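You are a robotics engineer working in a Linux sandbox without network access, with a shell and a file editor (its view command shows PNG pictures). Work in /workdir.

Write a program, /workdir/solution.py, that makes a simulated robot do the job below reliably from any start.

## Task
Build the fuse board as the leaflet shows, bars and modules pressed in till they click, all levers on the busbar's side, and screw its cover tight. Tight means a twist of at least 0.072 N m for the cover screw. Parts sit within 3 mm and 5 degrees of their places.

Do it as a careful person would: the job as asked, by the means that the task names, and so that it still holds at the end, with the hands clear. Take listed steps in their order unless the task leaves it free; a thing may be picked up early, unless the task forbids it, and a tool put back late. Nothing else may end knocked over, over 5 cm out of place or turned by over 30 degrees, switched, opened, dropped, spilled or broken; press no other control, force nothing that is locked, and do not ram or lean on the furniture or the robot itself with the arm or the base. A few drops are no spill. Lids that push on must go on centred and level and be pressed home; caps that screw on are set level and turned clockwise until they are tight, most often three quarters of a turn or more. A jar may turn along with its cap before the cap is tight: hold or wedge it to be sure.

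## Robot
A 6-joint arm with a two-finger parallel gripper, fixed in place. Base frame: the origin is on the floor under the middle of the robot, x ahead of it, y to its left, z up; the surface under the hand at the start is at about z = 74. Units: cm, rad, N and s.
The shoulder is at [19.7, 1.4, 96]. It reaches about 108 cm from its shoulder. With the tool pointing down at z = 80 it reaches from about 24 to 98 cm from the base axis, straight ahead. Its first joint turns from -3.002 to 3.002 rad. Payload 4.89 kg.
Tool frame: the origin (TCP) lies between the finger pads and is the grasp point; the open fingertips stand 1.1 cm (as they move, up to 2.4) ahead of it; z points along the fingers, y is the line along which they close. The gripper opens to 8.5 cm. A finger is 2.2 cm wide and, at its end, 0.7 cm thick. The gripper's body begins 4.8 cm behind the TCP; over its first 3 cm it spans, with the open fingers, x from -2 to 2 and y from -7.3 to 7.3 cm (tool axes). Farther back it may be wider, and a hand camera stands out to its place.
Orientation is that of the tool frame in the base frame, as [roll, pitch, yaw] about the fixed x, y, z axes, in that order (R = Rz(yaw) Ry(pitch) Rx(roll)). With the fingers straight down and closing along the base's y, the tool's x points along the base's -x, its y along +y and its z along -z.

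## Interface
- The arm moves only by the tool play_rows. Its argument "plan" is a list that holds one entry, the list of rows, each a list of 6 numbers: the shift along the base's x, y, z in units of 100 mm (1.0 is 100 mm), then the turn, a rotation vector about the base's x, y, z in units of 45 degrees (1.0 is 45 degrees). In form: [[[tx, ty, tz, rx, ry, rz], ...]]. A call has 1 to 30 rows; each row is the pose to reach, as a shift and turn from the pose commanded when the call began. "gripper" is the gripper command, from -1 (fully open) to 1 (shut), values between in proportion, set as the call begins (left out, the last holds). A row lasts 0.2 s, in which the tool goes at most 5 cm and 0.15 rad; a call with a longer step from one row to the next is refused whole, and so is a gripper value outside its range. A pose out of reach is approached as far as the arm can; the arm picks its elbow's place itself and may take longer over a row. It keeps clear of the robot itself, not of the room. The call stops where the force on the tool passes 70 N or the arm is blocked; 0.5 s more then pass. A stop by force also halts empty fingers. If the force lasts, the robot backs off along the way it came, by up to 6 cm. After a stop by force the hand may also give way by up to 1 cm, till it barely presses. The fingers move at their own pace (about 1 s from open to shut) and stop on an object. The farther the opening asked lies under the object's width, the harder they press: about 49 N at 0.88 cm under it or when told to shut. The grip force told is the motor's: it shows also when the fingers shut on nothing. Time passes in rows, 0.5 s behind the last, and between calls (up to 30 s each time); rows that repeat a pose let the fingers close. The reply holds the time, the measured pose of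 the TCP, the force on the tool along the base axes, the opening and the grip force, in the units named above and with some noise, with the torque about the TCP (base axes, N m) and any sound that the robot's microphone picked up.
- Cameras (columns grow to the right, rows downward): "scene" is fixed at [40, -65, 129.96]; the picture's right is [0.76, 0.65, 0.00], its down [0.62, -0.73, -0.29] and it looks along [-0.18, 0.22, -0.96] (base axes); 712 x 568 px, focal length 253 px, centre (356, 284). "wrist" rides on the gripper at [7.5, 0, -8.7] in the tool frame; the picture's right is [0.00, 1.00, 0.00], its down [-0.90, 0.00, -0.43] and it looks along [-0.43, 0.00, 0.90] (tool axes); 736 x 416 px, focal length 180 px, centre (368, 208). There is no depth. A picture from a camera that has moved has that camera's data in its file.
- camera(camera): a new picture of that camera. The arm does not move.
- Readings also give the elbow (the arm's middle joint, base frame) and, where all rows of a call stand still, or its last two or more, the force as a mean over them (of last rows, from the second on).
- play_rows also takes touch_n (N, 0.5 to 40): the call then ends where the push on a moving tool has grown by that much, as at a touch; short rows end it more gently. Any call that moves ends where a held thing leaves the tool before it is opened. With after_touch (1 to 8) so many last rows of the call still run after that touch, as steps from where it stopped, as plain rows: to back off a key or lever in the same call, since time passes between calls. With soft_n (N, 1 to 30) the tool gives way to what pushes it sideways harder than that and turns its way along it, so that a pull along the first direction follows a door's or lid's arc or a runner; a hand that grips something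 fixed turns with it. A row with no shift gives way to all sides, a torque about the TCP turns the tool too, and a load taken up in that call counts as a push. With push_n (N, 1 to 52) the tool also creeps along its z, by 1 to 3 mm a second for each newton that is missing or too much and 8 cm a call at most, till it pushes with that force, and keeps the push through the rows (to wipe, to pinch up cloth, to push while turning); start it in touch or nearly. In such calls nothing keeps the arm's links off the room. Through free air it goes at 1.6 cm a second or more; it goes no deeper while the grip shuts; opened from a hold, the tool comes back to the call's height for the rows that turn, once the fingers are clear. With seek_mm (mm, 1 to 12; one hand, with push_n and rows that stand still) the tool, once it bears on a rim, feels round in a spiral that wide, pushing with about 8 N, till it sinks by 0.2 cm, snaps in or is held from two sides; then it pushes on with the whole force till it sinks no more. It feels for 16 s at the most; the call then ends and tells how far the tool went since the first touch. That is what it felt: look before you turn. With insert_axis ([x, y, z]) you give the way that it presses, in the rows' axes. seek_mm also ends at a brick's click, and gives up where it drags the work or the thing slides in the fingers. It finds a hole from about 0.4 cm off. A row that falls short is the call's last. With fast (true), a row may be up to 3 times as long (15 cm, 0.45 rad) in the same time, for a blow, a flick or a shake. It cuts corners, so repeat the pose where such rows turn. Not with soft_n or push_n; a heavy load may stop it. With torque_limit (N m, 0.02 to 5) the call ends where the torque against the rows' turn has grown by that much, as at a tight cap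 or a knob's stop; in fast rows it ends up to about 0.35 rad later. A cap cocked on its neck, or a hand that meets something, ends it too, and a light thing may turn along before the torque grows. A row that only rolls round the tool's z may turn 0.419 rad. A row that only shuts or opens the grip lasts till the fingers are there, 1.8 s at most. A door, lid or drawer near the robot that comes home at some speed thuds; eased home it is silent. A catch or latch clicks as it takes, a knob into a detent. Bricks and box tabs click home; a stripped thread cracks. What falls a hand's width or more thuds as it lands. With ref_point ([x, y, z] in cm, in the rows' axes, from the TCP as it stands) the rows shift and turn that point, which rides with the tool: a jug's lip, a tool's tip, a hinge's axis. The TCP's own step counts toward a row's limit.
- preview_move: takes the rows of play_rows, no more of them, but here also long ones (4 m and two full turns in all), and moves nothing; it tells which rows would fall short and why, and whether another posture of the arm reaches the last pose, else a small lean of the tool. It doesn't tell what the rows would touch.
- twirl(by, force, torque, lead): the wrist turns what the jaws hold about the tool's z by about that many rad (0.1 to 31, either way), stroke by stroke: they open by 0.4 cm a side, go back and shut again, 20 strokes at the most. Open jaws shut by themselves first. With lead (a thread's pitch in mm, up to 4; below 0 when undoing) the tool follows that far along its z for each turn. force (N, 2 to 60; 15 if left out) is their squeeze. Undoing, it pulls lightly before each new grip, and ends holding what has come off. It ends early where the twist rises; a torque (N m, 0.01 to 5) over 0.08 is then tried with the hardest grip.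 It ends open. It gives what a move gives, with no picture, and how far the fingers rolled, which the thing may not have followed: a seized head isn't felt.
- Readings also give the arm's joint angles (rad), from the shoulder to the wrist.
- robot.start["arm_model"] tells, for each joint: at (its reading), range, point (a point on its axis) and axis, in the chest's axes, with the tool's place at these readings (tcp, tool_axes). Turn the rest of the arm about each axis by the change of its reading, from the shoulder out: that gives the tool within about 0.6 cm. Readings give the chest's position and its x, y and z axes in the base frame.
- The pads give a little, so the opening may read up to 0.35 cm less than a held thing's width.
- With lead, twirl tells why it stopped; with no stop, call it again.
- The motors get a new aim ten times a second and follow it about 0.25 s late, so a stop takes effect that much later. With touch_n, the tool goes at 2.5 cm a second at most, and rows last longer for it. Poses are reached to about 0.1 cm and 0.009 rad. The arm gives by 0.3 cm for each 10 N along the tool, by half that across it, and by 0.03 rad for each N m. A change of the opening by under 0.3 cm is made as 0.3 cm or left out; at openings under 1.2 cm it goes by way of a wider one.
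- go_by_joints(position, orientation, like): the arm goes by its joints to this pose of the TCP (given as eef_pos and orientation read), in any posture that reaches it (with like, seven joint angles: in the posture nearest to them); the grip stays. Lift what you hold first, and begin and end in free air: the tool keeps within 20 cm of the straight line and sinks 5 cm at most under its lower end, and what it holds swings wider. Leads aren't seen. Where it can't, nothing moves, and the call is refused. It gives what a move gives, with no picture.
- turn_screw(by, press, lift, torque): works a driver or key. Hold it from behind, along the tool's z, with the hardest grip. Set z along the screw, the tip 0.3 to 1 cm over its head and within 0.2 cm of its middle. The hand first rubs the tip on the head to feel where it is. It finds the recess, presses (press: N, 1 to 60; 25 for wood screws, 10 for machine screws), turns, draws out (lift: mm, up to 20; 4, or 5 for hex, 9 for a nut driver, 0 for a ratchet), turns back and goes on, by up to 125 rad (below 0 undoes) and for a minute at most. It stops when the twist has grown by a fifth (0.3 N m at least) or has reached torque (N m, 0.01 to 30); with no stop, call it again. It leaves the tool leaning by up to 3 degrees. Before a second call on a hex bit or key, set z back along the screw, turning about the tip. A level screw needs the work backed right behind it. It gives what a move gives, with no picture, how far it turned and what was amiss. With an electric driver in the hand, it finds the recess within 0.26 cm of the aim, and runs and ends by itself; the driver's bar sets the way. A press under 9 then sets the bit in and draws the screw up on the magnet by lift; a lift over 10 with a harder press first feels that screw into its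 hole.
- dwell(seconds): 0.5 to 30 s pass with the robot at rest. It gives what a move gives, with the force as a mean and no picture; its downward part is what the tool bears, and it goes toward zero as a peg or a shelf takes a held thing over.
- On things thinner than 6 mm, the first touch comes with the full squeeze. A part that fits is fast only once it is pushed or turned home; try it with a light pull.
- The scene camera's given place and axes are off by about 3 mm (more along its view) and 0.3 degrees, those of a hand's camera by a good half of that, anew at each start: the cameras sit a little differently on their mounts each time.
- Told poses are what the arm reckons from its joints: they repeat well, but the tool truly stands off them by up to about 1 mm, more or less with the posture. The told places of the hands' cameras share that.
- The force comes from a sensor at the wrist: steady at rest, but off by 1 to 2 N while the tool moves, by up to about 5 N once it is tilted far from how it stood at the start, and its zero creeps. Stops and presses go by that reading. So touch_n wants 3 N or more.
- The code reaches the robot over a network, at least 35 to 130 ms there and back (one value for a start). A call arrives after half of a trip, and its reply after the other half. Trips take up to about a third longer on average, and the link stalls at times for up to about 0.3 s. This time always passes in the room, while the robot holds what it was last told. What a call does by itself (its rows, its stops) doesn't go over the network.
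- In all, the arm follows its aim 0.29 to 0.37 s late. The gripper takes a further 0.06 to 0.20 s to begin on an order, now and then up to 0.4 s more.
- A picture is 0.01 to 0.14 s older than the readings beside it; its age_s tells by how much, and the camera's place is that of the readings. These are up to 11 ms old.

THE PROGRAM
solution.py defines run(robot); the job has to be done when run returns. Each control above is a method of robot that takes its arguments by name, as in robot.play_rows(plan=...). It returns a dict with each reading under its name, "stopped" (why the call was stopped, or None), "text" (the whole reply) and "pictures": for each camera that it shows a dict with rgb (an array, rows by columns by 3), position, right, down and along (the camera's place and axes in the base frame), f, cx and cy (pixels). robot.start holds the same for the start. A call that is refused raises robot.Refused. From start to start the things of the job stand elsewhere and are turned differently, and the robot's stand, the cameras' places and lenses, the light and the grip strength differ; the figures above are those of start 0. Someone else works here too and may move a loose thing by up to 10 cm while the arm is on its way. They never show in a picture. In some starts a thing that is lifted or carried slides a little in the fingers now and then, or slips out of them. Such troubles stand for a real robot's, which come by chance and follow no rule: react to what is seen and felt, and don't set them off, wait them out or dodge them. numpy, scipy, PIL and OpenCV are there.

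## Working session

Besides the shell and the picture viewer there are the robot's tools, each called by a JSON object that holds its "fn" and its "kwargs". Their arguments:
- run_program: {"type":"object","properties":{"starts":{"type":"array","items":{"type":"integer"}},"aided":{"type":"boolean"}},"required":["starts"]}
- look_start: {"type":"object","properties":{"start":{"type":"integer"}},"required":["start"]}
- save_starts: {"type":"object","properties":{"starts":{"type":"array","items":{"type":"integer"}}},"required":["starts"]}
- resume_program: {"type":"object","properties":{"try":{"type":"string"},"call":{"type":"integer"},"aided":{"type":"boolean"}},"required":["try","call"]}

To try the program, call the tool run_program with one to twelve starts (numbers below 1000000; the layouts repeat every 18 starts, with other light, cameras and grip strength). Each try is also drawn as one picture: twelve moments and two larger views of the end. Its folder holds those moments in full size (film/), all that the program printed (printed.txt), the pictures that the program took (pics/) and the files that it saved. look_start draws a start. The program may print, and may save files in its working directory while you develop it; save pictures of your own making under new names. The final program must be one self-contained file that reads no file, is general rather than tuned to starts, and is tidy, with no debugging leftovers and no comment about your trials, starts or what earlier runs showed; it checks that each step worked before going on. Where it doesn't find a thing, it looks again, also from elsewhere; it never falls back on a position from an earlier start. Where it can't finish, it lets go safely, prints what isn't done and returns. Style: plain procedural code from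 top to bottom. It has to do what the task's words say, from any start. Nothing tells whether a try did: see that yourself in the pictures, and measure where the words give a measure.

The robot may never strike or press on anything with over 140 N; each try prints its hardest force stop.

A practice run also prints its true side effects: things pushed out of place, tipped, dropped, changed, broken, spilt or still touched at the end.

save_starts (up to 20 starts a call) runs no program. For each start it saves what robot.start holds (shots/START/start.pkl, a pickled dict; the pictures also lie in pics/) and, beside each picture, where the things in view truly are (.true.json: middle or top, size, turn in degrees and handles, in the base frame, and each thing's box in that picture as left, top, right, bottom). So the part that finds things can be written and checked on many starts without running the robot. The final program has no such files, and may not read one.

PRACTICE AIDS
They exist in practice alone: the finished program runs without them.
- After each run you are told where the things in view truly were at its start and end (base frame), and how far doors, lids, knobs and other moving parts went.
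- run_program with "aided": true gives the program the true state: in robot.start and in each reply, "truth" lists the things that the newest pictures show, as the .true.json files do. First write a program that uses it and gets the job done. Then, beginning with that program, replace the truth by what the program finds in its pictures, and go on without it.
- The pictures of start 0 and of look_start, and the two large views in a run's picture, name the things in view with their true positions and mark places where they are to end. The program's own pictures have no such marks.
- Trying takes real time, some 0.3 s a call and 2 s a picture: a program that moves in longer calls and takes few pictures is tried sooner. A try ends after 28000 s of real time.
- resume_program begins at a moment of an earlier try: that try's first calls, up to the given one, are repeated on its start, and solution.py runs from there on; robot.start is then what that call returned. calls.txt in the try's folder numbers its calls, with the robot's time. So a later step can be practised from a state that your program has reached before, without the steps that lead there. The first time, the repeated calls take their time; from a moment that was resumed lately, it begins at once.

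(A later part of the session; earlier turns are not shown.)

```bash
cd /workdir && wc -l src/*.py && cat build.sh && cat src/a_head.py && cat src/b_arm.py
```

```text
   144 src/a_head.py
   191 src/b_arm.py
   113 src/c_parts.py
   318 src/d_vision.py
   259 src/e_world.py
   297 src/ee_stray.py
   241 src/f_plan.py
   212 src/g_moves.py
   184 src/h_fit.py
   149 src/i_screw.py
    54 src/z_run.py
  2162 total
#!/bin/bash
# usage: build.sh [extra files]
cd /workdir; cat src/*.py "$@" > solution.py
"""Builds the fuse board. Lengths are in cm; poses are 4 x 4 matrices in the base frame."""
from functools import lru_cache
from itertools import takewhile

import cv2
import numpy as np
from numpy.lib.stride_tricks import sliding_window_view
from scipy.ndimage import distance_transform_edt, gaussian_filter1d
from scipy.spatial.transform import Rotation

UP = np.array([0.0, 0.0, 1.0])
AXES = np.eye(3)
NO_BOXES = np.zeros((0, 15))


class Record:
    """A few named values."""

    def __init__(self, **values):
        self.__dict__.update(values)


class Trouble(Exception):
    """A step did not work out."""


arm, world = Record(), Record()


# ---------------------------------------------------------------- geometry

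def pose(turn=AXES, place=(0, 0, 0)):
    T = np.eye(4)
    T[:3, :3], T[:3, 3] = turn, place
    return T


def shift(x=0.0, y=0.0, z=0.0):
    return pose(place=(x, y, z))


def spin(axis, degrees):
    c, s = np.cos(np.radians(degrees)), np.sin(np.radians(degrees))
    i, j = (axis + 1) % 3, (axis + 2) % 3
    T = np.eye(4)
    T[i, i], T[i, j], T[j, i], T[j, j] = c, -s, s, c
    return T


def inverse(T):
    return pose(T[:3, :3].T, -T[:3, :3].T @ T[:3, 3])


def apply(T, points):
    return np.asarray(points, float) @ T[:3, :3].T + T[:3, 3]


def unit(v):
    return np.asarray(v, float) / np.linalg.norm(v)


def rotation_vector(R):
    return Rotation.from_matrix(R).as_rotvec()


def rotation_matrix(v):
    return Rotation.from_rotvec(v).as_matrix()


def degrees_between(A, B):
    return np.degrees(np.linalg.norm(rotation_vector(A[:3, :3] @ B[:3, :3].T)))


def distance(A, B):
    return np.linalg.norm(A[:3, 3] - B[:3, 3])


def raised(T, height):
    return shift(z=height) @ T


def swung(T, centre, degrees):
    """T turned about the upright line through the centre."""
    return pose(place=centre) @ spin(2, degrees) @ pose(place=-centre) @ T


def heading(v):
    return np.degrees(np.arctan2(v[1], v[0]))


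def solids(bounds, T=np.eye(4)):
    """Boxes given by their two corners, as rows of centre, half size and axes, placed at T."""
    bounds = np.asarray(bounds, float).reshape(-1, 2, 3)
    axes = np.tile(T[:3, :3].ravel(), (len(bounds), 1))
    return np.hstack([apply(T, bounds.mean(1)), abs(bounds[:, 1] - bounds[:, 0]) / 2, axes])


def moved(T, boxes):
    axes = T[:3, :3] @ boxes[:, 6:].reshape(-1, 3, 3)
    return np.hstack([apply(T, boxes[:, :3]), boxes[:, 3:6], axes.reshape(-1, 9)])


def extent(boxes):
    """Half size of each box along the base axes."""
    return (abs(boxes[:, 6:].reshape(-1, 3, 3)) * boxes[:, None, 3:6]).sum(2)


def corners_of(boxes):
    signs = np.indices((2, 2, 2)).reshape(3, -1).T * 2 - 1
    return boxes[:, None, :3] + signs * boxes[:, None, 3:6] @ boxes[:, 6:].reshape(-1, 3, 3).transpose(0, 2, 1)


def lowest(boxes):
    return (boxes[:, 2] - extent(boxes)[:, 2]).min()


def gap(A, B, most=3.0):
    """The least distance between two sets of boxes, by separating axes; below 0 where they overlap."""
    if not len(A) or not len(B):
        return most
    apart = abs(A[:, None, :3] - B[None, :, :3]) - extent(A)[:, None] - extent(B)[None]
    i, j = np.nonzero(apart.max(2) < most)
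    if not len(i):
        return most
    a, b = A[i, 6:].reshape(-1, 3, 3), B[j, 6:].reshape(-1, 3, 3)
    ea, eb = a.transpose(0, 2, 1), b.transpose(0, 2, 1)
    axes = np.concatenate([ea, eb, np.cross(ea[:, :, None], eb[:, None]).reshape(-1, 9, 3)], 1)
    length = np.linalg.norm(axes, axis=2)
    room = abs(axes @ (A[i, :3] - B[j, :3])[:, :, None]) - abs(axes @ a) @ A[i, 3:6, None] - abs(axes @ b) @ B[j, 3:6, None]
    room = np.where(length > 0.05, room[:, :, 0] / np.maximum(length, 0.05), -np.inf)
    return min(most, room.max(1).min())


def first_hit(starts, ways, boxes, skin=0.0):
    """For each ray, after how many lengths of its way it enters a box, and which box that is."""
    if not len(boxes):
        return np.full(len(ways), np.inf), np.zeros(len(ways), int)
    axes = boxes[:, 6:].reshape(-1, 3, 3).transpose(0, 2, 1)
    start = (axes @ np.atleast_2d(starts).T - axes @ boxes[:, :3, None]).astype(np.float32)
    pace = 1 / ((axes @ ways.T).astype(np.float32) + np.float32(1e-9))
    middle, spread = -start * pace, (boxes[:, 3:6, None] + skin).astype(np.float32) * abs(pace)
    enter, leave = (middle - spread).max(1), (middle + spread).min(1)
    enter[(enter >= leave) | (leave <= 0)] = np.inf
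    return enter.min(0), enter.argmin(0)

# ---------------------------------------------------------------- the arm and its hand

UPPER_ARM, FOREARM, WRIST_SIDE, WRIST_OUT, TOOL_LENGTH = 42.5, 39.2, 13.4, 10.0, 24.2
JOINT_LOW = np.array([-1.84, -1.6, 0.22, -1.1, 0.22, -2.98])
JOINT_HIGH = np.array([2.9, 1.9, 2.75, 4.7, 2.45, 2.98])
FLIP = np.diag([-1.0, 1.0, -1.0])
FULL_OPENING, NEARLY_SHUT = 8.52, 0.35
PAD = 1.1
SPRING = 0.03
CAMERA = np.array([7.5, 0.0, -8.7])


def joints_for(T):
    """The six joint angles that put the tool at T (one pose or many), the elbow up; the arm is straight where T is too far."""
    x, y, z = np.moveaxis(T[..., :3, 3] - TOOL_LENGTH * T[..., :3, 2] - arm.base, -1, 0)
    out = np.sqrt(np.maximum(x ** 2 + y ** 2 - WRIST_SIDE ** 2, 1.0))
    q1 = np.arctan2(y, x) - np.arctan2(WRIST_SIDE, out)
    R = np.moveaxis(T[..., :3, :3] @ FLIP, (-2, -1), (0, 1))
    ahead, aside = np.cos(q1) * R[0] + np.sin(q1) * R[1], np.cos(q1) * R[1] - np.sin(q1) * R[0]
    pitch, roll, q6 = np.arctan2(ahead[2], R[2, 2]), -np.arcsin(np.clip(aside[2], -1, 1)), -np.arctan2(aside[0], aside[1])
    out, high = out - WRIST_OUT * np.cos(pitch), z + WRIST_OUT * np.sin(pitch)
    q3 = np.arccos(np.clip((out ** 2 + high ** 2 - UPPER_ARM ** 2 - FOREARM ** 2) / (2 * UPPER_ARM * FOREARM), -1, 1))
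    q2 = np.arctan2(out, high) - np.arctan2(FOREARM * np.sin(q3), UPPER_ARM + FOREARM * np.cos(q3))
    return np.stack([q1, q2, q3, q2 + q3 - pitch, np.pi / 2 - roll, q6], -1)


def links_at(q):
    """Frames of the forearm's end, of the wrist's middle and of the tool at these joint angles."""
    d = np.degrees(q)
    forearm = (pose(place=arm.base) @ spin(2, d[0]) @ spin(1, d[1]) @ shift(z=UPPER_ARM)
               @ spin(1, d[2]) @ shift(z=FOREARM))
    wrist = forearm @ spin(1, -d[3]) @ shift(y=WRIST_SIDE)
    return forearm, wrist, wrist @ shift(x=WRIST_OUT) @ spin(0, 90 - d[4]) @ pose(FLIP) @ spin(2, d[5]) @ shift(z=TOOL_LENGTH)


def reachable(T):
    q = joints_for(T)
    return ((q > JOINT_LOW) & (q < JOINT_HIGH)).all(-1)


def strain(T):
    """Grows as the joints near their limits or a posture at which the arm has fallen short, and as the tool leans."""
    q = joints_for(T)
    barred = sum(abs(q - posture).max(-1) < 0.4 for posture in arm.barred)
    return np.exp(-3 * np.minimum(q - JOINT_LOW, JOINT_HIGH - q)).sum(-1) + 5 * barred + 1 + T[..., 2, 2]


def fingertip(opening):
    """How far the fingertips stand ahead of the TCP."""
    return np.sqrt(5.715 ** 2 - ((opening - 1.1) / 2) ** 2) - 3.255


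def pads(opening):
    y, z = opening / 2, fingertip(opening)
    return solids([[(-PAD, s * y, z - 3.75), (PAD, s * (y + 0.7), z)] for s in (-1, 1)])


@lru_cache(maxsize=200)
def hand(opening):
    """The gripper's outline in the tool frame."""
    y, z = opening / 2, fingertip(opening)
    bounds = [[(-2, -4.2, -10.3), (2, 4.2, -7)], [(-2, -2.5, -7), (2, 2.5, -4.8)],
              [(-5.7, -1.8, -13.2), (-3, 1.8, -8.4)], [(3, -0.8, -13.6), (7.5, 0.8, -11)]]
    parts = [pads(opening), solids([(-1.75, -1.8, -3.4), (1.75, 1.8, -0.1)], pose(place=CAMERA) @ spin(1, -25.5))]
    parts += [solids([(-3.9, -1.6, -29), (3.9, 1.6, -10.2)], spin(2, a)) for a in (0, 45, 90, 135)]
    for s in (-1, 1):
        bounds += [[(-0.8, s * y, z - 3.9), (0.8, s * (y + 1.25), z - 0.6)]]
        knuckle, elbow = (y + 2.2, z - 5.0), (5.9 + 0.6 * min(opening / 4, 1), -7.0 - 0.31 * opening)
        for start, end, half_x, half in (((1.3, -7.8), (y + 0.75, z - 4.3), 2.0, 0.6), (knuckle, elbow, 1.3, 0.85),
                                         ((y + 0.8, z - 4.7), knuckle, 1.3, 0.7), ((3.1, -8.4), elbow, 1.0, 0.85)):
            way = np.subtract(end, start) * (s, 1)
            along = shift(0, s * start[0], start[1]) @ spin(0, heading(way))
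            parts.append(solids([(-half_x, -half, -half), (half_x, np.linalg.norm(way) + half, half)], along))
    return np.vstack(parts + [solids(bounds)])


def arm_outline(T):
    forearm, wrist, _ = links_at(joints_for(T))
    return np.vstack([solids([(-4, -5.5, -FOREARM), (4, 7, 4)], forearm), solids([(-5.5, -7, -4), (14, 4, 4)], wrist)])


def tool_down(place, camera_heading):
    """The tool pointing straight down, with its camera on the side given in degrees."""
    return pose(place=place) @ spin(2, camera_heading + 180) @ pose(FLIP)


def note(reply):
    arm.reply = reply
    arm.at = pose(Rotation.from_euler("xyz", reply["orientation"]).as_matrix(), reply["eef_pos"])
    arm.opening = reply["gripper_width"]
    arm.force = np.array(reply.get("mean force", reply["contact_force"]))
    arm.heard += " ".join(line for line in reply["text"].splitlines() if line.startswith("heard"))


def play(poses, **options):
    """Moves the tool through the poses, one to a row. Returns whether it got to the last one."""
    for first in range(0, len(poses), 30):
        part = poses[first:first + 30]
        rows = [np.r_[(T[:3, 3] - arm.aim[:3, 3]) / 10, rotation_vector(T[:3, :3] @ arm.aim[:3, :3].T) / (np.pi / 4)].tolist()
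                for T in part]
        try:
            note(arm.robot.play_rows(plan=[rows], **options))
        except arm.robot.Refused as refusal:
            raise Trouble(f"a move was refused: {refusal}")
        if arm.reply["stopped"] or "out of reach" in arm.reply["text"]:
            arm.aim = arm.at
            if arm.held and "left the tool" in str(arm.reply["stopped"]):
                arm.slipped = True
                check_hold()
            return False
        arm.aim = part[-1]
    return True


def line(A, B, step=4.0):
    way, turn = B[:3, 3] - A[:3, 3], rotation_vector(B[:3, :3] @ A[:3, :3].T)
    count = max(1, int(np.ceil(max(np.linalg.norm(way) / step, np.linalg.norm(turn) / 0.12))))
    return [pose(rotation_matrix(turn * k / count) @ A[:3, :3], A[:3, 3] + way * k / count) for k in range(1, count + 1)]


def glide(T, step=4.0):
    return play(line(arm.aim, T, step) + [T])


def settle(T):
    """Brings the tool to T in free air. The arm moves in steps of 1 mm and half a degree; a greater miss is taken out."""
    for _ in range(3):
        glide(T, 1.0)
        if abs(arm.at - T)[:3, 3].max() < 0.085 and np.degrees(abs(rotation_vector(arm.at[:3, :3] @ T[:3, :3].T))).max() < 0.35:
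            return
        arm.aim = arm.at


def feel(T, newtons=5.0, step=0.4):
    """Moves slowly to T. Returns whether the tool touched something on its way."""
    start = arm.aim[:3, 3]
    if play(line(arm.aim, T, step), touch_n=newtons):
        return False
    if "row's line" in arm.reply["text"]:
        way = unit(T[:3, 3] - start)
        arm.aim = pose(T[:3, :3], start + way * (way @ (arm.at[:3, 3] - start)))
    return True


def set_opening(opening, rows=1):
    play([arm.aim] * rows, gripper=float(np.clip(1 - 2 * opening / FULL_OPENING, -1, 1)))


def grasping_outline():
    """The hand with what it holds, in the tool frame."""
    return np.vstack([hand(arm.opening), arm.load])


def above(T, outline, level):
    """T raised till the outline, given in the tool frame, and the wrist are over the level."""
    return raised(T, max(0.0, level - min(lowest(moved(T, outline)), lowest(arm_outline(T)))))


def hover(T):
    """T raised till the hand and its load pass over everything."""
    return above(T, grasping_outline(), free_level())


def route(A, B):
    """Poses from A up over everything, across by the joints, and down to B."""
    outline, level = grasping_outline(), free_level()
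    tall = np.vstack([NO_BOXES] + [moved(t.pose, t.kind.bulk) for t in world.things if t.kind is LEAFLET])

    def inside(T):
        for _ in range(20):
            if joints_for(T)[2] > JOINT_LOW[2] and gap(np.vstack([moved(T, outline), arm_outline(T)]), tall) >= 3:
                break
            T = shift(*1.5 * unit((arm.base - T[:3, 3]) * (1, 1, 0))) @ T
        return T

    first, last = above(A, outline, level), above(B, outline, level)
    start, end = joints_for(first), joints_for(last)
    count = int(np.ceil(abs(end - start).max() / 0.1))
    corners = [inside(above(links_at(start + (end - start) * k / count)[2], outline, level)) for k in range(1, count)]
    poses = []
    for corner in [first, first] + corners + [last, last, B]:
        poses += line(poses[-1] if poses else A, corner)
    return poses


def travel(T):
    """Takes the tool and its load to T by way of free air."""
    if not play(route(arm.aim, T)):
        arm.barred += [joints_for(T)]
        raise Trouble("the arm was stopped on its way: " + str(arm.reply["stopped"] or "out of reach"))
```

```bash
cd /workdir && cat src/i_screw.py && cat src/z_run.py
```

```text
# ---------------------------------------------------------------- driving the screws

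TIGHT = 0.072
STANDS = [shift(0, y, COVER_TOP) @ spin(2, turn) for y in (6.8, -6.8) for turn in (0, 180)]


def driver_pivot():
    """The point between the pads that the held screwdriver's axis passes through, in the tool frame."""
    return np.array([0, 0, fingertip(arm.width) - 0.9])


def hold_driver(tip):
    """Notes that the held screwdriver's tip is at a place in the tool frame."""
    back = unit(driver_pivot() - tip)
    x = unit(np.cross(arm.grip[:3, 1], back))
    hold(arm.held, pose(np.column_stack([x, np.cross(back, x), back]), tip))


def driver_length():
    return np.linalg.norm(arm.grip[:3, 3] - driver_pivot())


def driver_lean():
    return np.degrees(np.arctan2(-arm.grip[0, 2], -arm.grip[2, 2]))


def over_cover(x, y):
    """The tool pose that stands the screwdriver upright on a spot of the cover, with the camera on the robot's side."""
    tip = apply(world.case.pose, (x, y, COVER_TOP))
    turn = tool_down(tip, heading(arm.base - tip))[:3, :3]
    turn = Rotation.align_vectors(UP, turn @ arm.grip[:3, 2])[0].as_matrix() @ turn
    return pose(turn, tip - turn @ arm.grip[:3, 3])


def tilts_at(stand):
    """Three poses of the screwdriver with its tip on a spot of the cover, tilted to the robot and to either side."""
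    P = world.case.pose @ stand
    sides = heading(arm.base - P[:3, 3]) - heading(P[:3, 0]) + np.array([100, 0, -100])
    return np.array([P @ spin(2, side) @ spin(1, 15) @ spin(2, -side) for side in sides])


def stand_on_cover(T):
    """Lowers the screwdriver towards the tool pose T till its tip meets the cover."""
    settle(raised(T, 2.7))
    if not feel(raised(T, -2.5), 3, 0.1):
        raise Trouble("the screwdriver did not meet the cover")
    check_hold()


def find_tip(stand):
    """Touches the cover with the screwdriver tilted three ways, which tells where its tip is."""
    rows = []
    for P in tilts_at(stand):
        stand_on_cover(P @ inverse(arm.grip))
        rows.append(arm.at[2] - (0, 0, 0, P[2, 3]))
        glide(raised(arm.aim, 2.5), 0.5)
    hold_driver(np.linalg.solve(np.array(rows)[:, :3], -np.array(rows)[:, 3]))


def swivel(lean):
    """Lets the screwdriver turn between the loosened fingers, its tip on the cover, till it leans so many degrees off the tool's axis.
    If it has slid out, it is pushed back as well."""
    grasps = [shift(z=21) @ spin(1, -angle) @ pose(FLIP) for angle in (0, DRIVER_LEAN)]
    stand = min(STANDS, key=lambda S: strain(tilts_at(S)[:, None] @ grasps).sum())
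    travel(hover(world.case.pose @ stand @ inverse(arm.grip)))
    if not refit_case([look()]):
        raise Trouble("the case is no longer where it was seen")
    glide(hover(world.case.pose @ stand @ inverse(arm.grip)))
    for _ in range(4):
        find_tip(stand)
        turn, slid, pivot = driver_lean() - lean, max(0, driver_length() - 16.8), pose(place=driver_pivot())
        if abs(turn) < 1.2 and slid < 0.2:
            break
        stand_on_cover(world.case.pose @ stand @ inverse(arm.grip))
        tip = apply(arm.at, arm.grip[:3, 3])
        set_opening(arm.opening - 0.28, 3)
        glide(raised(arm.aim, -0.55 - slid), 0.3)
        start = arm.aim
        play([start @ pivot @ spin(1, a) @ inverse(pivot) for a in np.linspace(0, turn, 3 + int(abs(turn) / 2))])
        set_opening(0, 3)
        hold_driver(apply(inverse(arm.at), tip))
        glide(raised(arm.aim, 2.5), 0.5)


def drive(x):
    """Turns one screw till it is tight, with its head down on the cover. Where the tip finds no hold, takes aim anew."""
    for miss in TAPS[:5]:
        swivel(0)
        T, height = along_case(over_cover(x, 0), *miss), 0.45
        aside, way = over_cover(x / 2, 6), [raised(over_cover(x, 6), 2.5), raised(T, 2.5)]
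        travel(raised(aside, 2.5))
        for corner in way:
            glide(corner, 1.0)
        for _ in range(12):
            settle(raised(T, height + 0.95))
            note(arm.robot.turn_screw(by=60, press=10, lift=4, torque=3 * TIGHT))
            arm.aim, height = arm.at, height_over(T)
            stuck, idle = "twist" in str(arm.reply["stopped"]), arm.reply["turned"] < 0.5
            check_hold()
            glide(raised(arm.aim, 0.95), 0.5)
            if stuck or idle or height < -0.35:
                break
        for corner in way[::-1]:
            glide(corner, 1.0)
        stand_on_cover(aside)
        heights = height, height - height_over(aside)
        hold_driver(apply(arm.grip, -height_over(aside) * UP))
        glide(raised(arm.aim, 2.5), 0.5)
        if max(heights) < -0.3:
            raise Trouble("the screwdriver found no screw in the hole")
        if stuck and min(heights) < 0.35:
            return
    raise Trouble("a screw did not get tight")


def tighten(loose):
    """Takes the screwdriver up, turns it in line with the tool, and drives home the screws that the list names."""
    locate(world.case)
    for _ in range(5):
        if astray(driver := thing_of(DRIVER)):
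            rescue(driver)
            locate(driver)
    for step in loose if world.whim else []:
        set_screw(step)
    if loose:
        fetch(thing_of(DRIVER), [raised(world.case.pose @ stand, 3) for stand in STANDS], True)
        while loose:
            drive(loose[0].site[0, 3])
            del loose[0]
        set_back()
        locate(world.case)
    loose += [step for step in STEPS[-2:] if not 0.15 < head_height(step) < 0.48]
    if loose:
        raise Trouble("a screw's head is not down on the cover")


def put_back():
    """Brings the screwdriver to where it lay at first."""
    driver = thing_of(DRIVER)
    locate(driver)
    for _ in range(3):
        if np.linalg.norm(middle_of(driver) - apply(world.home, DRIVER.middle)) < 2.5 and degrees_between(driver.pose, world.home) < 15:
            return
        transfer = fetch(driver, [world.home], False)
        put(transfer.place, transfer.release)
        locate(driver)
    raise Trouble("the screwdriver does not stay in its place")


# ---------------------------------------------------------------- the whole job

ATTEMPTS = 10


def begin(robot):
    arm.robot, arm.heard, arm.barred = robot, "", []
    hold(None, None)
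    list_grasps()
    arm.base = np.array(robot.start["chest position"]) + 6 * np.array(robot.start["chest axes"][0])
    note(robot.start)
    arm.aim = arm.at
    world.bench, world.headroom, world.things, world.gone, world.album, world.home = 74.0, 20.0, [], [], [], None
    world.whim, world.dice, world.screw_shift = 0.0, np.random.default_rng(0), 0.08
    world.mount = {"wrist": np.eye(4), "scene": np.eye(4)}
    world.tints = {"wrist": [], "scene": []}
    world.views = [view_of(camera, picture) for camera, picture in robot.start["pictures"].items()]
    swing = np.degrees(-1.5 - joints_for(arm.at)[0])
    if swing > 0:
        play([swung(arm.aim, arm.base, a) for a in np.linspace(0, swing, int(swing / 3) + 2)[1:]])


def persist(job, *details):
    """Does a job, trying again in a slightly different way after each trouble. Returns whether it got done."""
    world.misses = []
    for attempt in range(ATTEMPTS + 1):
        world.whim = min(0.3 * attempt, 2)
        try:
            if attempt:
                recover()
            if attempt < ATTEMPTS:
                job(*details)
                return True
        except Trouble as trouble:
            print(f"Trouble: {trouble}.")
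    return False


def run(robot):
    begin(robot)
    jobs = [("finding the parts", survey)]
    for step in STEPS:
        name = f"fitting the {step.kind.name}"
        jobs += [(name, picture_case), (name, set_screw if step.kind is SCREW else install, step)]
    name = "tightening the screws"
    jobs += [(name, picture_case), (name, tighten, STEPS[-2:]), ("putting the screwdriver back", put_back)]
    while jobs and persist(*jobs[0][1:]):
        del jobs[0]
    if jobs:
        print("Not done: " + ", ".join(dict.fromkeys(name for name, *_ in jobs)) + ".")
    else:
        print("The fuse board is built, its cover is screwed tight, and the screwdriver is back in its place.")
```

```bash
cd /workdir && cat src/c_parts.py && cat src/g_moves.py
```

```text
# ---------------------------------------------------------------- the parts

WOOD, ORANGE, RED, YELLOW, GREEN, BLUE, PALE, DARK, STEEL, DULL, BRASS, HOLE, PLAIN, NOT_WOOD, WARMTH, UNSEEN = range(16)


def block(colour, x, y, z):
    """A coloured box. Each extent is a half size or a pair of bounds."""
    return colour, np.transpose([(-s, s) if np.isscalar(s) else sorted(s) for s in (x, y, z)])


def decal(colour, x, y, z):
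    return block(colour, x, y, (z - 0.04, z + 0.002))


def around(middle, half):
    return middle - half, middle + half


def mirrored(axis, *blocks):
    return list(blocks) + [(colour, np.sort(bounds * (1 - 2 * AXES[axis]), 0)) for colour, bounds in blocks]


def edges_of(colours, bounds, spacing):
    """Points along the edges that show, and the direction of the edge at each."""
    points, ways = [], []
    for low, high in bounds:
        for a, b, c in ((0, 1, 2), (1, 2, 0), (2, 0, 1)):
            if high[a] - low[a] < 0.25:
                continue
            count = max(1, int((high[a] - low[a]) / spacing))
            along = low[a] + (np.arange(count) + 0.5) / count * (high[a] - low[a])
            for u in (low[b], high[b]):
                for v in (low[c], high[c]):
                    on = along[:, None] * AXES[a] + u * AXES[b] + v * AXES[c]
                    probes = on[:, None, None] + 0.03 * np.array([[i * AXES[b] + j * AXES[c]] for i in (-1, 1) for j in (-1, 1)])
                    inside = ((probes > bounds[:, 0]) & (probes < bounds[:, 1])).all(3)
                    paint = np.where(inside.any(2), colours[::-1][inside[:, :, ::-1].argmax(2)], -1)
                    filled, ordered = (paint >= 0).sum(1), np.sort(paint, 1)
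                    shows = (filled % 2 == 1) | ((filled == 2) & (ordered[:, 2] != ordered[:, 3]))
                    points.append(on[shows])
                    ways.append(np.tile(AXES[a], (shows.sum(), 1)))
    return np.vstack(points), np.vstack(ways)


def kind_of(name, blocks, rests, grain=0.25):
    """A kind of thing: how it looks, the room that it takes, and the ways in which it can rest on the bench."""
    colours, bounds = np.array([b[0] for b in blocks]), np.array([b[1] for b in blocks])
    boxes, shown = solids(bounds), colours != UNSEEN
    bulk = boxes[boxes[:, 3:6].min(1) > 0.05]
    middle = (bounds.min((0, 1)) + bounds.max((0, 1))) / 2
    rests = [shift(*-apply(T, middle)[:2], T[2, 3] or -lowest(moved(T, bulk))) @ pose(T[:3, :3]) for T in rests]
    points, ways = edges_of(colours[shown], bounds[shown], 1.2 * grain)
    return Record(name=name, blocks=blocks, boxes=boxes[shown], colours=colours[shown], bulk=bulk, points=points, ways=ways,
                           middle=middle, radius=np.linalg.norm(bounds.max((0, 1)) - middle), rests=rests, grain=grain, grasps=[])


def module(name, half, colour):
    return kind_of(name, [block(PALE, half, 4.09, (0.48, 4.68)), block(PALE, half, 2.22, (4.68, 7.0)),
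                          *mirrored(1, block(PALE, half, (1.82, 4.09), (0, 0.48))),
                          block(colour, half - 0.21, (-1.5, -0.42), (7.0, 7.75)), decal(colour, half - 0.1, (0.2, 0.9), 7.0)],
                   [UPRIGHT, spin(1, 90), spin(1, -90)])


def bar(name, colour):
    """From above, the body shows too little beside the brass for its colour to be seen."""
    heads = [decal(PLAIN, around(0.885 * (k - 3.5), 0.26), 0.26, 2.44) for k in range(8)]
    return kind_of(name, [block(colour, 4.0, 0.6, (0, 1.5)), decal(BRASS, 4.0, 0.6, 1.5), block(BRASS, 3.7, 0.45, (1.5, 2.4)), *heads],
                   [UPRIGHT, spin(0, 90)])


def trough(colour, x, y, half):
    return ([block(colour, around(x, half + 0.22), around(y + s * 0.8, 0.11), (1.6, 3.7)) for s in (-1, 1)]
            + [block(colour, around(x + s * (half + 0.11), 0.11), around(y, 0.69), (1.6, 3.7)) for s in (-1, 1)]
            + [block(colour, around(x, half), around(y, 0.69), (1.6, 3.25))])


UPRIGHT = np.eye(4)
MARKS = [(GREEN, -7.2, 0.7), (GREEN, -5.4, 0.7), (BLUE, -3.6, 0.7), (BLUE, -1.8, 0.7),
         (ORANGE, 0, 0.7), (ORANGE, 1.8, 0.7), (YELLOW, 4.5, 1.6), (RED, 8.1, 1.6)]
CASE = kind_of("case", [
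    block(WOOD, 15, 11.2, (0, 1.3)), block(PALE, 13, 10, (1.3, 1.6)), block(PALE, 13, (-10, -9.73), (1.6, 7.4)),
    block(PALE, 13, (9.73, 10), (1.6, 4.4)), block(PALE, 4.2, (9.73, 10), (4.4, 7.4)), block(PALE, 10, 1.7, (1.6, 3.04)),
    *mirrored(0, block(PALE, (12.73, 13), 9.73, (1.6, 7.4)), block(PALE, (7.8, 13), (9.73, 10), (4.4, 7.4)),
              block(PALE, (10, 10.57), 1.9, (1.6, 4.55)), block(UNSEEN, around(11.7, 0.5), 0.5, (1.6, 7.4))),
    *trough(GREEN, -5.6, 6.6, 4.1), *trough(BLUE, 5.6, 6.6, 4.1), *trough(PALE, -1.8, -6.42, 7.59),
    *[decal(colour, around(x, half), 1.2, 3.04) for colour, x, half in MARKS]], [UPRIGHT], 0.5)
COVER = kind_of("cover", [
    *mirrored(1, block(PALE, 13.42, (2.42, 10.4), (0.8, 1.1)), block(PALE, 10, (2.43, 3.31), (1.1, 2.6)),
              block(PALE, 13.42, (10.15, 10.4), (0, 0.8))),
    *mirrored(0, block(PALE, (10.09, 13.42), 2.42, (0.8, 1.1)), block(PALE, (13.17, 13.42), 10.15, (0, 0.8))),
    decal(YELLOW, 10.05, (-9.32, -6.81), 1.1)], [UPRIGHT], 0.5)
BUSBAR = kind_of("busbar", [
    block(DARK, 7.5, 0.6, (0, 1.6)), block(ORANGE, 7.2, 0.25, (1.6, 1.9)), block(UNSEEN, 7.5, 0.6, (1.6, 2.6)),
    *[block(ORANGE, around(1.8 * k - 6.3, 0.27), 0.25, (1.9, 2.6)) for k in range(8)]], [UPRIGHT, spin(0, 90), spin(1, 90)])
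ENTRY = kind_of("cable entry", [*mirrored(1, block(DARK, 2.3, (0.22, 0.69), (0, 3.4))), block(DARK, 1.71, 0.22, (0.4, 3.4))],
                [UPRIGHT, spin(0, 90)])
BLANK = kind_of("blanking module", [block(PALE, 0.88, 2.22, (0.48, 6.95)), *mirrored(1, block(PLAIN, 0.88, (1.82, 2.22), (0, 0.48)))],
                [UPRIGHT, spin(1, 90)])
EARTH_BAR, NEUTRAL_BAR = bar("earth bar", GREEN), bar("neutral bar", BLUE)
MAIN_SWITCH, LEAKAGE_SWITCH = module("main switch", 1.78, RED), module("earth leakage switch", 1.78, YELLOW)
ORANGE_BREAKER, BLUE_BREAKER, GREEN_BREAKER = (module(name + " lever breaker", 0.88, colour)
                                               for name, colour in (("orange", ORANGE), ("blue", BLUE), ("green", GREEN)))
SCREW = kind_of("screw", [block(STEEL, 0.02, 0.4, 0.155), block(DULL, 0.02, 0.2, (-1.355, -0.155)),
                          block(UNSEEN, 0.4, 0.4, 0.155), block(UNSEEN, 0.2, 0.2, (-1.355, -0.155))],
                [shift(z=0.42) @ spin(1, 80.5)], 0.15)
DRIVER = kind_of("screwdriver", [
    block(STEEL, 0.02, 0.25, (0, 10.2)), block(YELLOW, 0.02, 1.3, (10.2, 12.7)), block(DARK, 0.02, 1.55, (12.7, 19.2)),
    block(YELLOW, 0.02, 1.4, (19.2, 20.7)), block(UNSEEN, 0.25, 0.25, (0, 10.2)), block(UNSEEN, 1.6, 1.6, (10.2, 20.7))],
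    [shift(z=0.535) @ spin(1, 86.9)], 0.32)
SCREW_STAND = kind_of("screw stand", [block(WOOD, 3.7, 1.7, (0, 1.2)), *mirrored(0, decal(HOLE, around(2, 0.25), 0.25, 1.2))], [UPRIGHT])
LEAFLET = kind_of("leaflet", [block(PALE, 21, (0, 33), (-0.4, 0))], [spin(0, 60)], 1.0)


# ---------------------------------------------------------------- picking up and setting down

def hold(thing, grip):
    """Notes what the hand holds, if anything, and its pose in the tool frame."""
    arm.held, arm.grip, arm.slipped = thing, grip, False
    arm.load = moved(grip, thing.kind.bulk) if thing else NO_BOXES


def height_over(T):
    return arm.at[2, 3] - T[2, 3]


def squeeze(kind, width):
    """Closes the fingers on a thing as hard as carrying it needs; long things need the most. Returns whether they met anything."""
    step = 0.9 if kind.radius > 7 else 0.4
    for opening in np.arange(width - step, -step, -step):
        set_opening(opening, 3)
        if arm.reply["grip_force"] > 15:
            break
    return arm.opening > 0.2


def pick(thing, grasp, opening):
    """Takes a thing off the bench, after a last look at it."""
    arm.heard = ""
    set_opening(FULL_OPENING)
    travel(hover(thing.pose @ grasp.pose))
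    if not refit(thing, look()):
        raise Trouble(f"the {thing.kind.name} is no longer where it was seen")
    T = thing.pose @ grasp.pose
    set_opening(opening)
    settle(raised(T, height_over(T)))
    if not feel(raised(T, 1.8)):
        settle(raised(T, 1.8))
        if not feel(raised(T, 0.4 * grasp.grope), 4, 0.2) and grasp.grope and feel(raised(T, -0.4), 3, 0.05):
            glide(raised(arm.aim, 0.06))
    if abs(height_over(T)) > 0.35:
        raise Trouble(f"the fingers did not get down beside the {thing.kind.name}")
    x, _, z = np.zeros(3) if grasp.grope else apply(inverse(arm.at), T[:3, 3])
    if not squeeze(thing.kind, grasp.width) or not -0.45 < arm.opening - grasp.width < 0.3:
        set_opening(opening, 2)
        world.screw_shift = min(world.screw_shift + 0.07 * grasp.grope, 0.22)
        raise Trouble(f"the fingers missed the {thing.kind.name}")
    hold(thing, shift(x, 0, z) @ inverse(grasp.pose))
    if thing.kind is DRIVER and world.home is None:
        world.home = thing.pose
    arm.width, arm.back = arm.opening, Record(place=thing.pose, release=opening, grip=arm.grip)
    glide(raised(arm.aim, 2), 0.5)
    check_hold()


def still_held():
    return arm.held is not None and not arm.slipped and arm.opening > 0.8 * arm.width - 0.2 and arm.reply["grip_force"] > 2


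def check_hold():
    if not still_held():
        raise Trouble(f"the {arm.held.kind.name} slipped out of the fingers")


def check_grip(view):
    """Corrects the pose of the held thing in the fingers. A slide is taken for true only if it suits the view much better."""
    check_hold()
    kind, twists = arm.held.kind, np.kron(np.eye(2), arm.at[:3, :3].T)
    if kind in (SCREW, DRIVER):
        return
    T, share = fit(kind, arm.at @ arm.grip, [view], freedom=twists[:2])
    slid, better = fit(kind, align(kind, T, [view], NO_BOXES, 1.0, twists[::2]), [view], freedom=twists[[0, 1, 2, 4]])
    if max(share, better - 0.1) > 0.4:
        hold(arm.held, inverse(arm.at) @ (slid if better > share + 0.2 else T))


def let_go(opening):
    """Takes the load off the fingers, opens them and lifts the hand clear."""
    arm.held.pose = arm.at @ arm.grip
    hold(None, None)
    play([arm.aim] * 2)
    set_opening(opening, 3)
    glide(raised(arm.aim, 2), 0.5)
    glide(hover(arm.aim))


def put(place, opening, anyway=False):
    """Sets the held thing down on the bench."""
    thing = arm.held
    travel(hover(place @ inverse(arm.grip)))
    check_grip(look())
    T = place @ inverse(arm.grip)
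    settle(raised(T, height_over(T)))
    touched = feel(raised(T, 0.8)) or feel(raised(T, -0.6), 3, 0.08)
    check_hold()
    if "out of reach" in arm.reply["text"] or not (anyway or touched and height_over(T) < 0.8):
        raise Trouble(f"the {thing.kind.name} did not come down on the bench")
    glide(raised(arm.aim, 0.05))
    let_go(opening)
    thing.pose = shift(*(thing.pose - place)[:2, 3]) @ place


def set_back():
    """Puts the held thing down where it was taken from."""
    glide(hover(arm.aim), 1.0)
    if arm.held.kind is DRIVER and degrees_between(arm.grip, arm.back.grip) > 5:
        locate(world.case)
        swivel(DRIVER_LEAN)
    put(arm.back.place, arm.back.release, anyway=True)


def pinch(thing, grasp):
    """Grips a thing where it lies, and notes a free place to set it down."""
    T, place = grasp.tool, place_to_lay(thing, grasp.tool, grasp.opening)
    if place is None:
        raise Trouble(f"there is no free place for the {thing.kind.name}")
    start = shift(*3 * way_in(T)) @ T
    set_opening(grasp.opening)
    travel(hover(start))
    settle(raised(start, height_over(start)))
    if not feel(start):
        settle(start)
        if feel(shift(*-(0.8 if thing.kind is SCREW else 0.2) * way_in(T)) @ T, 3, 0.1):
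            glide(raised(arm.aim, 0.06))
    if height_over(T) > 0.7:
        raise Trouble(f"the fingers did not get down beside the {thing.kind.name}")
    if not squeeze(thing.kind, grasp.width):
        set_opening(grasp.opening, 2)
        world.misses, world.gone = world.misses + [middle_of(thing)], world.gone + [thing]
        raise Trouble(f"the fingers missed the {thing.kind.name}")
    hold(thing, inverse(arm.at) @ thing.pose)
    arm.width, arm.back = arm.opening, Record(place=place, release=grasp.opening, grip=arm.grip)


def nudge(thing, drag):
    """Drags a thing a little way with the fingertips, out of a spot where it is hard to take."""
    if np.isinf(drag.cost):
        raise Trouble(f"there is no way to take the {thing.kind.name}")
    set_opening(NEARLY_SHUT)
    travel(raised(drag.tool, 3))
    if feel(raised(drag.tool, -1), 3, 0.1):
        feel(drag.way @ arm.aim, 10, 0.2)
    glide(raised(arm.aim, 2), 0.5)
    glide(hover(arm.aim))
    thing.pose = raised(drag.way @ thing.pose, 0.15)


def rescue(thing):
    """Brings a thing that the usual grasps can't take to a free place, or at least to a better one."""
    grasp = best_pinch(thing, obstacles(thing))
    doubt = grasp.cost + 30 * (world.whim * world.dice.random() > 0.6)
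    if doubt > 8 and (drag := plan_nudge(thing)).cost + 3 <= doubt:
        nudge(thing, drag)
        return
    pinch(thing, grasp)
    glide(raised(arm.aim, 0.2))
    if feel(raised(arm.aim, 3), 10 if thing.kind is COVER else 7, 0.2):
        glide(thing.pose @ inverse(arm.grip), 0.3)
        let_go(grasp.opening)
        raise Trouble(f"the {thing.kind.name} is stuck")
    set_back()


def recover():
    """Gets the hand empty and clear after a trouble, and looks for what has slipped out of it."""
    for _ in range(3):
        try:
            if still_held():
                set_back()
        except Trouble as trouble:
            print(f"Trouble: {trouble}.")
    lost = arm.held
    if still_held():
        feel(raised(arm.at, -30))
    if lost:
        let_go(arm.width + 1.0)
    glide(hover(arm.aim), 1.0)
    if lost:
        find_again(lost)
    find_the_gone()


def make_room(thing, goals, fitting):
    """Moves a loose part that alone keeps a thing from being taken. Returns whether there was one."""
    place = middle_of(thing)
    parts = [t for t in world.things if t is not thing and t.kind.grasps and t.kind is not DRIVER and not astray(t)]
    for part in sorted(parts, key=lambda t: np.linalg.norm(middle_of(t) - place))[:6]:
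        if plan(thing, goals, fitting, without=part):
            locate(part)
            transfer = plan(part, shun=place)
            if transfer:
                pick(part, transfer.grasp, transfer.opening)
                put(transfer.place, transfer.release)
                locate(part)
                return True
    return False


def fetch(thing, goals, fitting):
    """Takes a thing up with a grasp that brings it to one of the goals, turning it over on the way as needed."""
    for _ in range(9):
        locate(thing)
        mark_gone([world.view], middle_of(thing))
        find_the_gone()
        transfer = not astray(thing) and plan(thing, goals, fitting)
        if not transfer:
            if astray(thing) or not make_room(thing, goals, fitting):
                rescue(thing)
            continue
        pick(thing, transfer.grasp, transfer.opening)
        if transfer.last:
            return transfer
        put(transfer.place, transfer.release)
    raise Trouble(f"the {thing.kind.name} could not be turned the right way")
```

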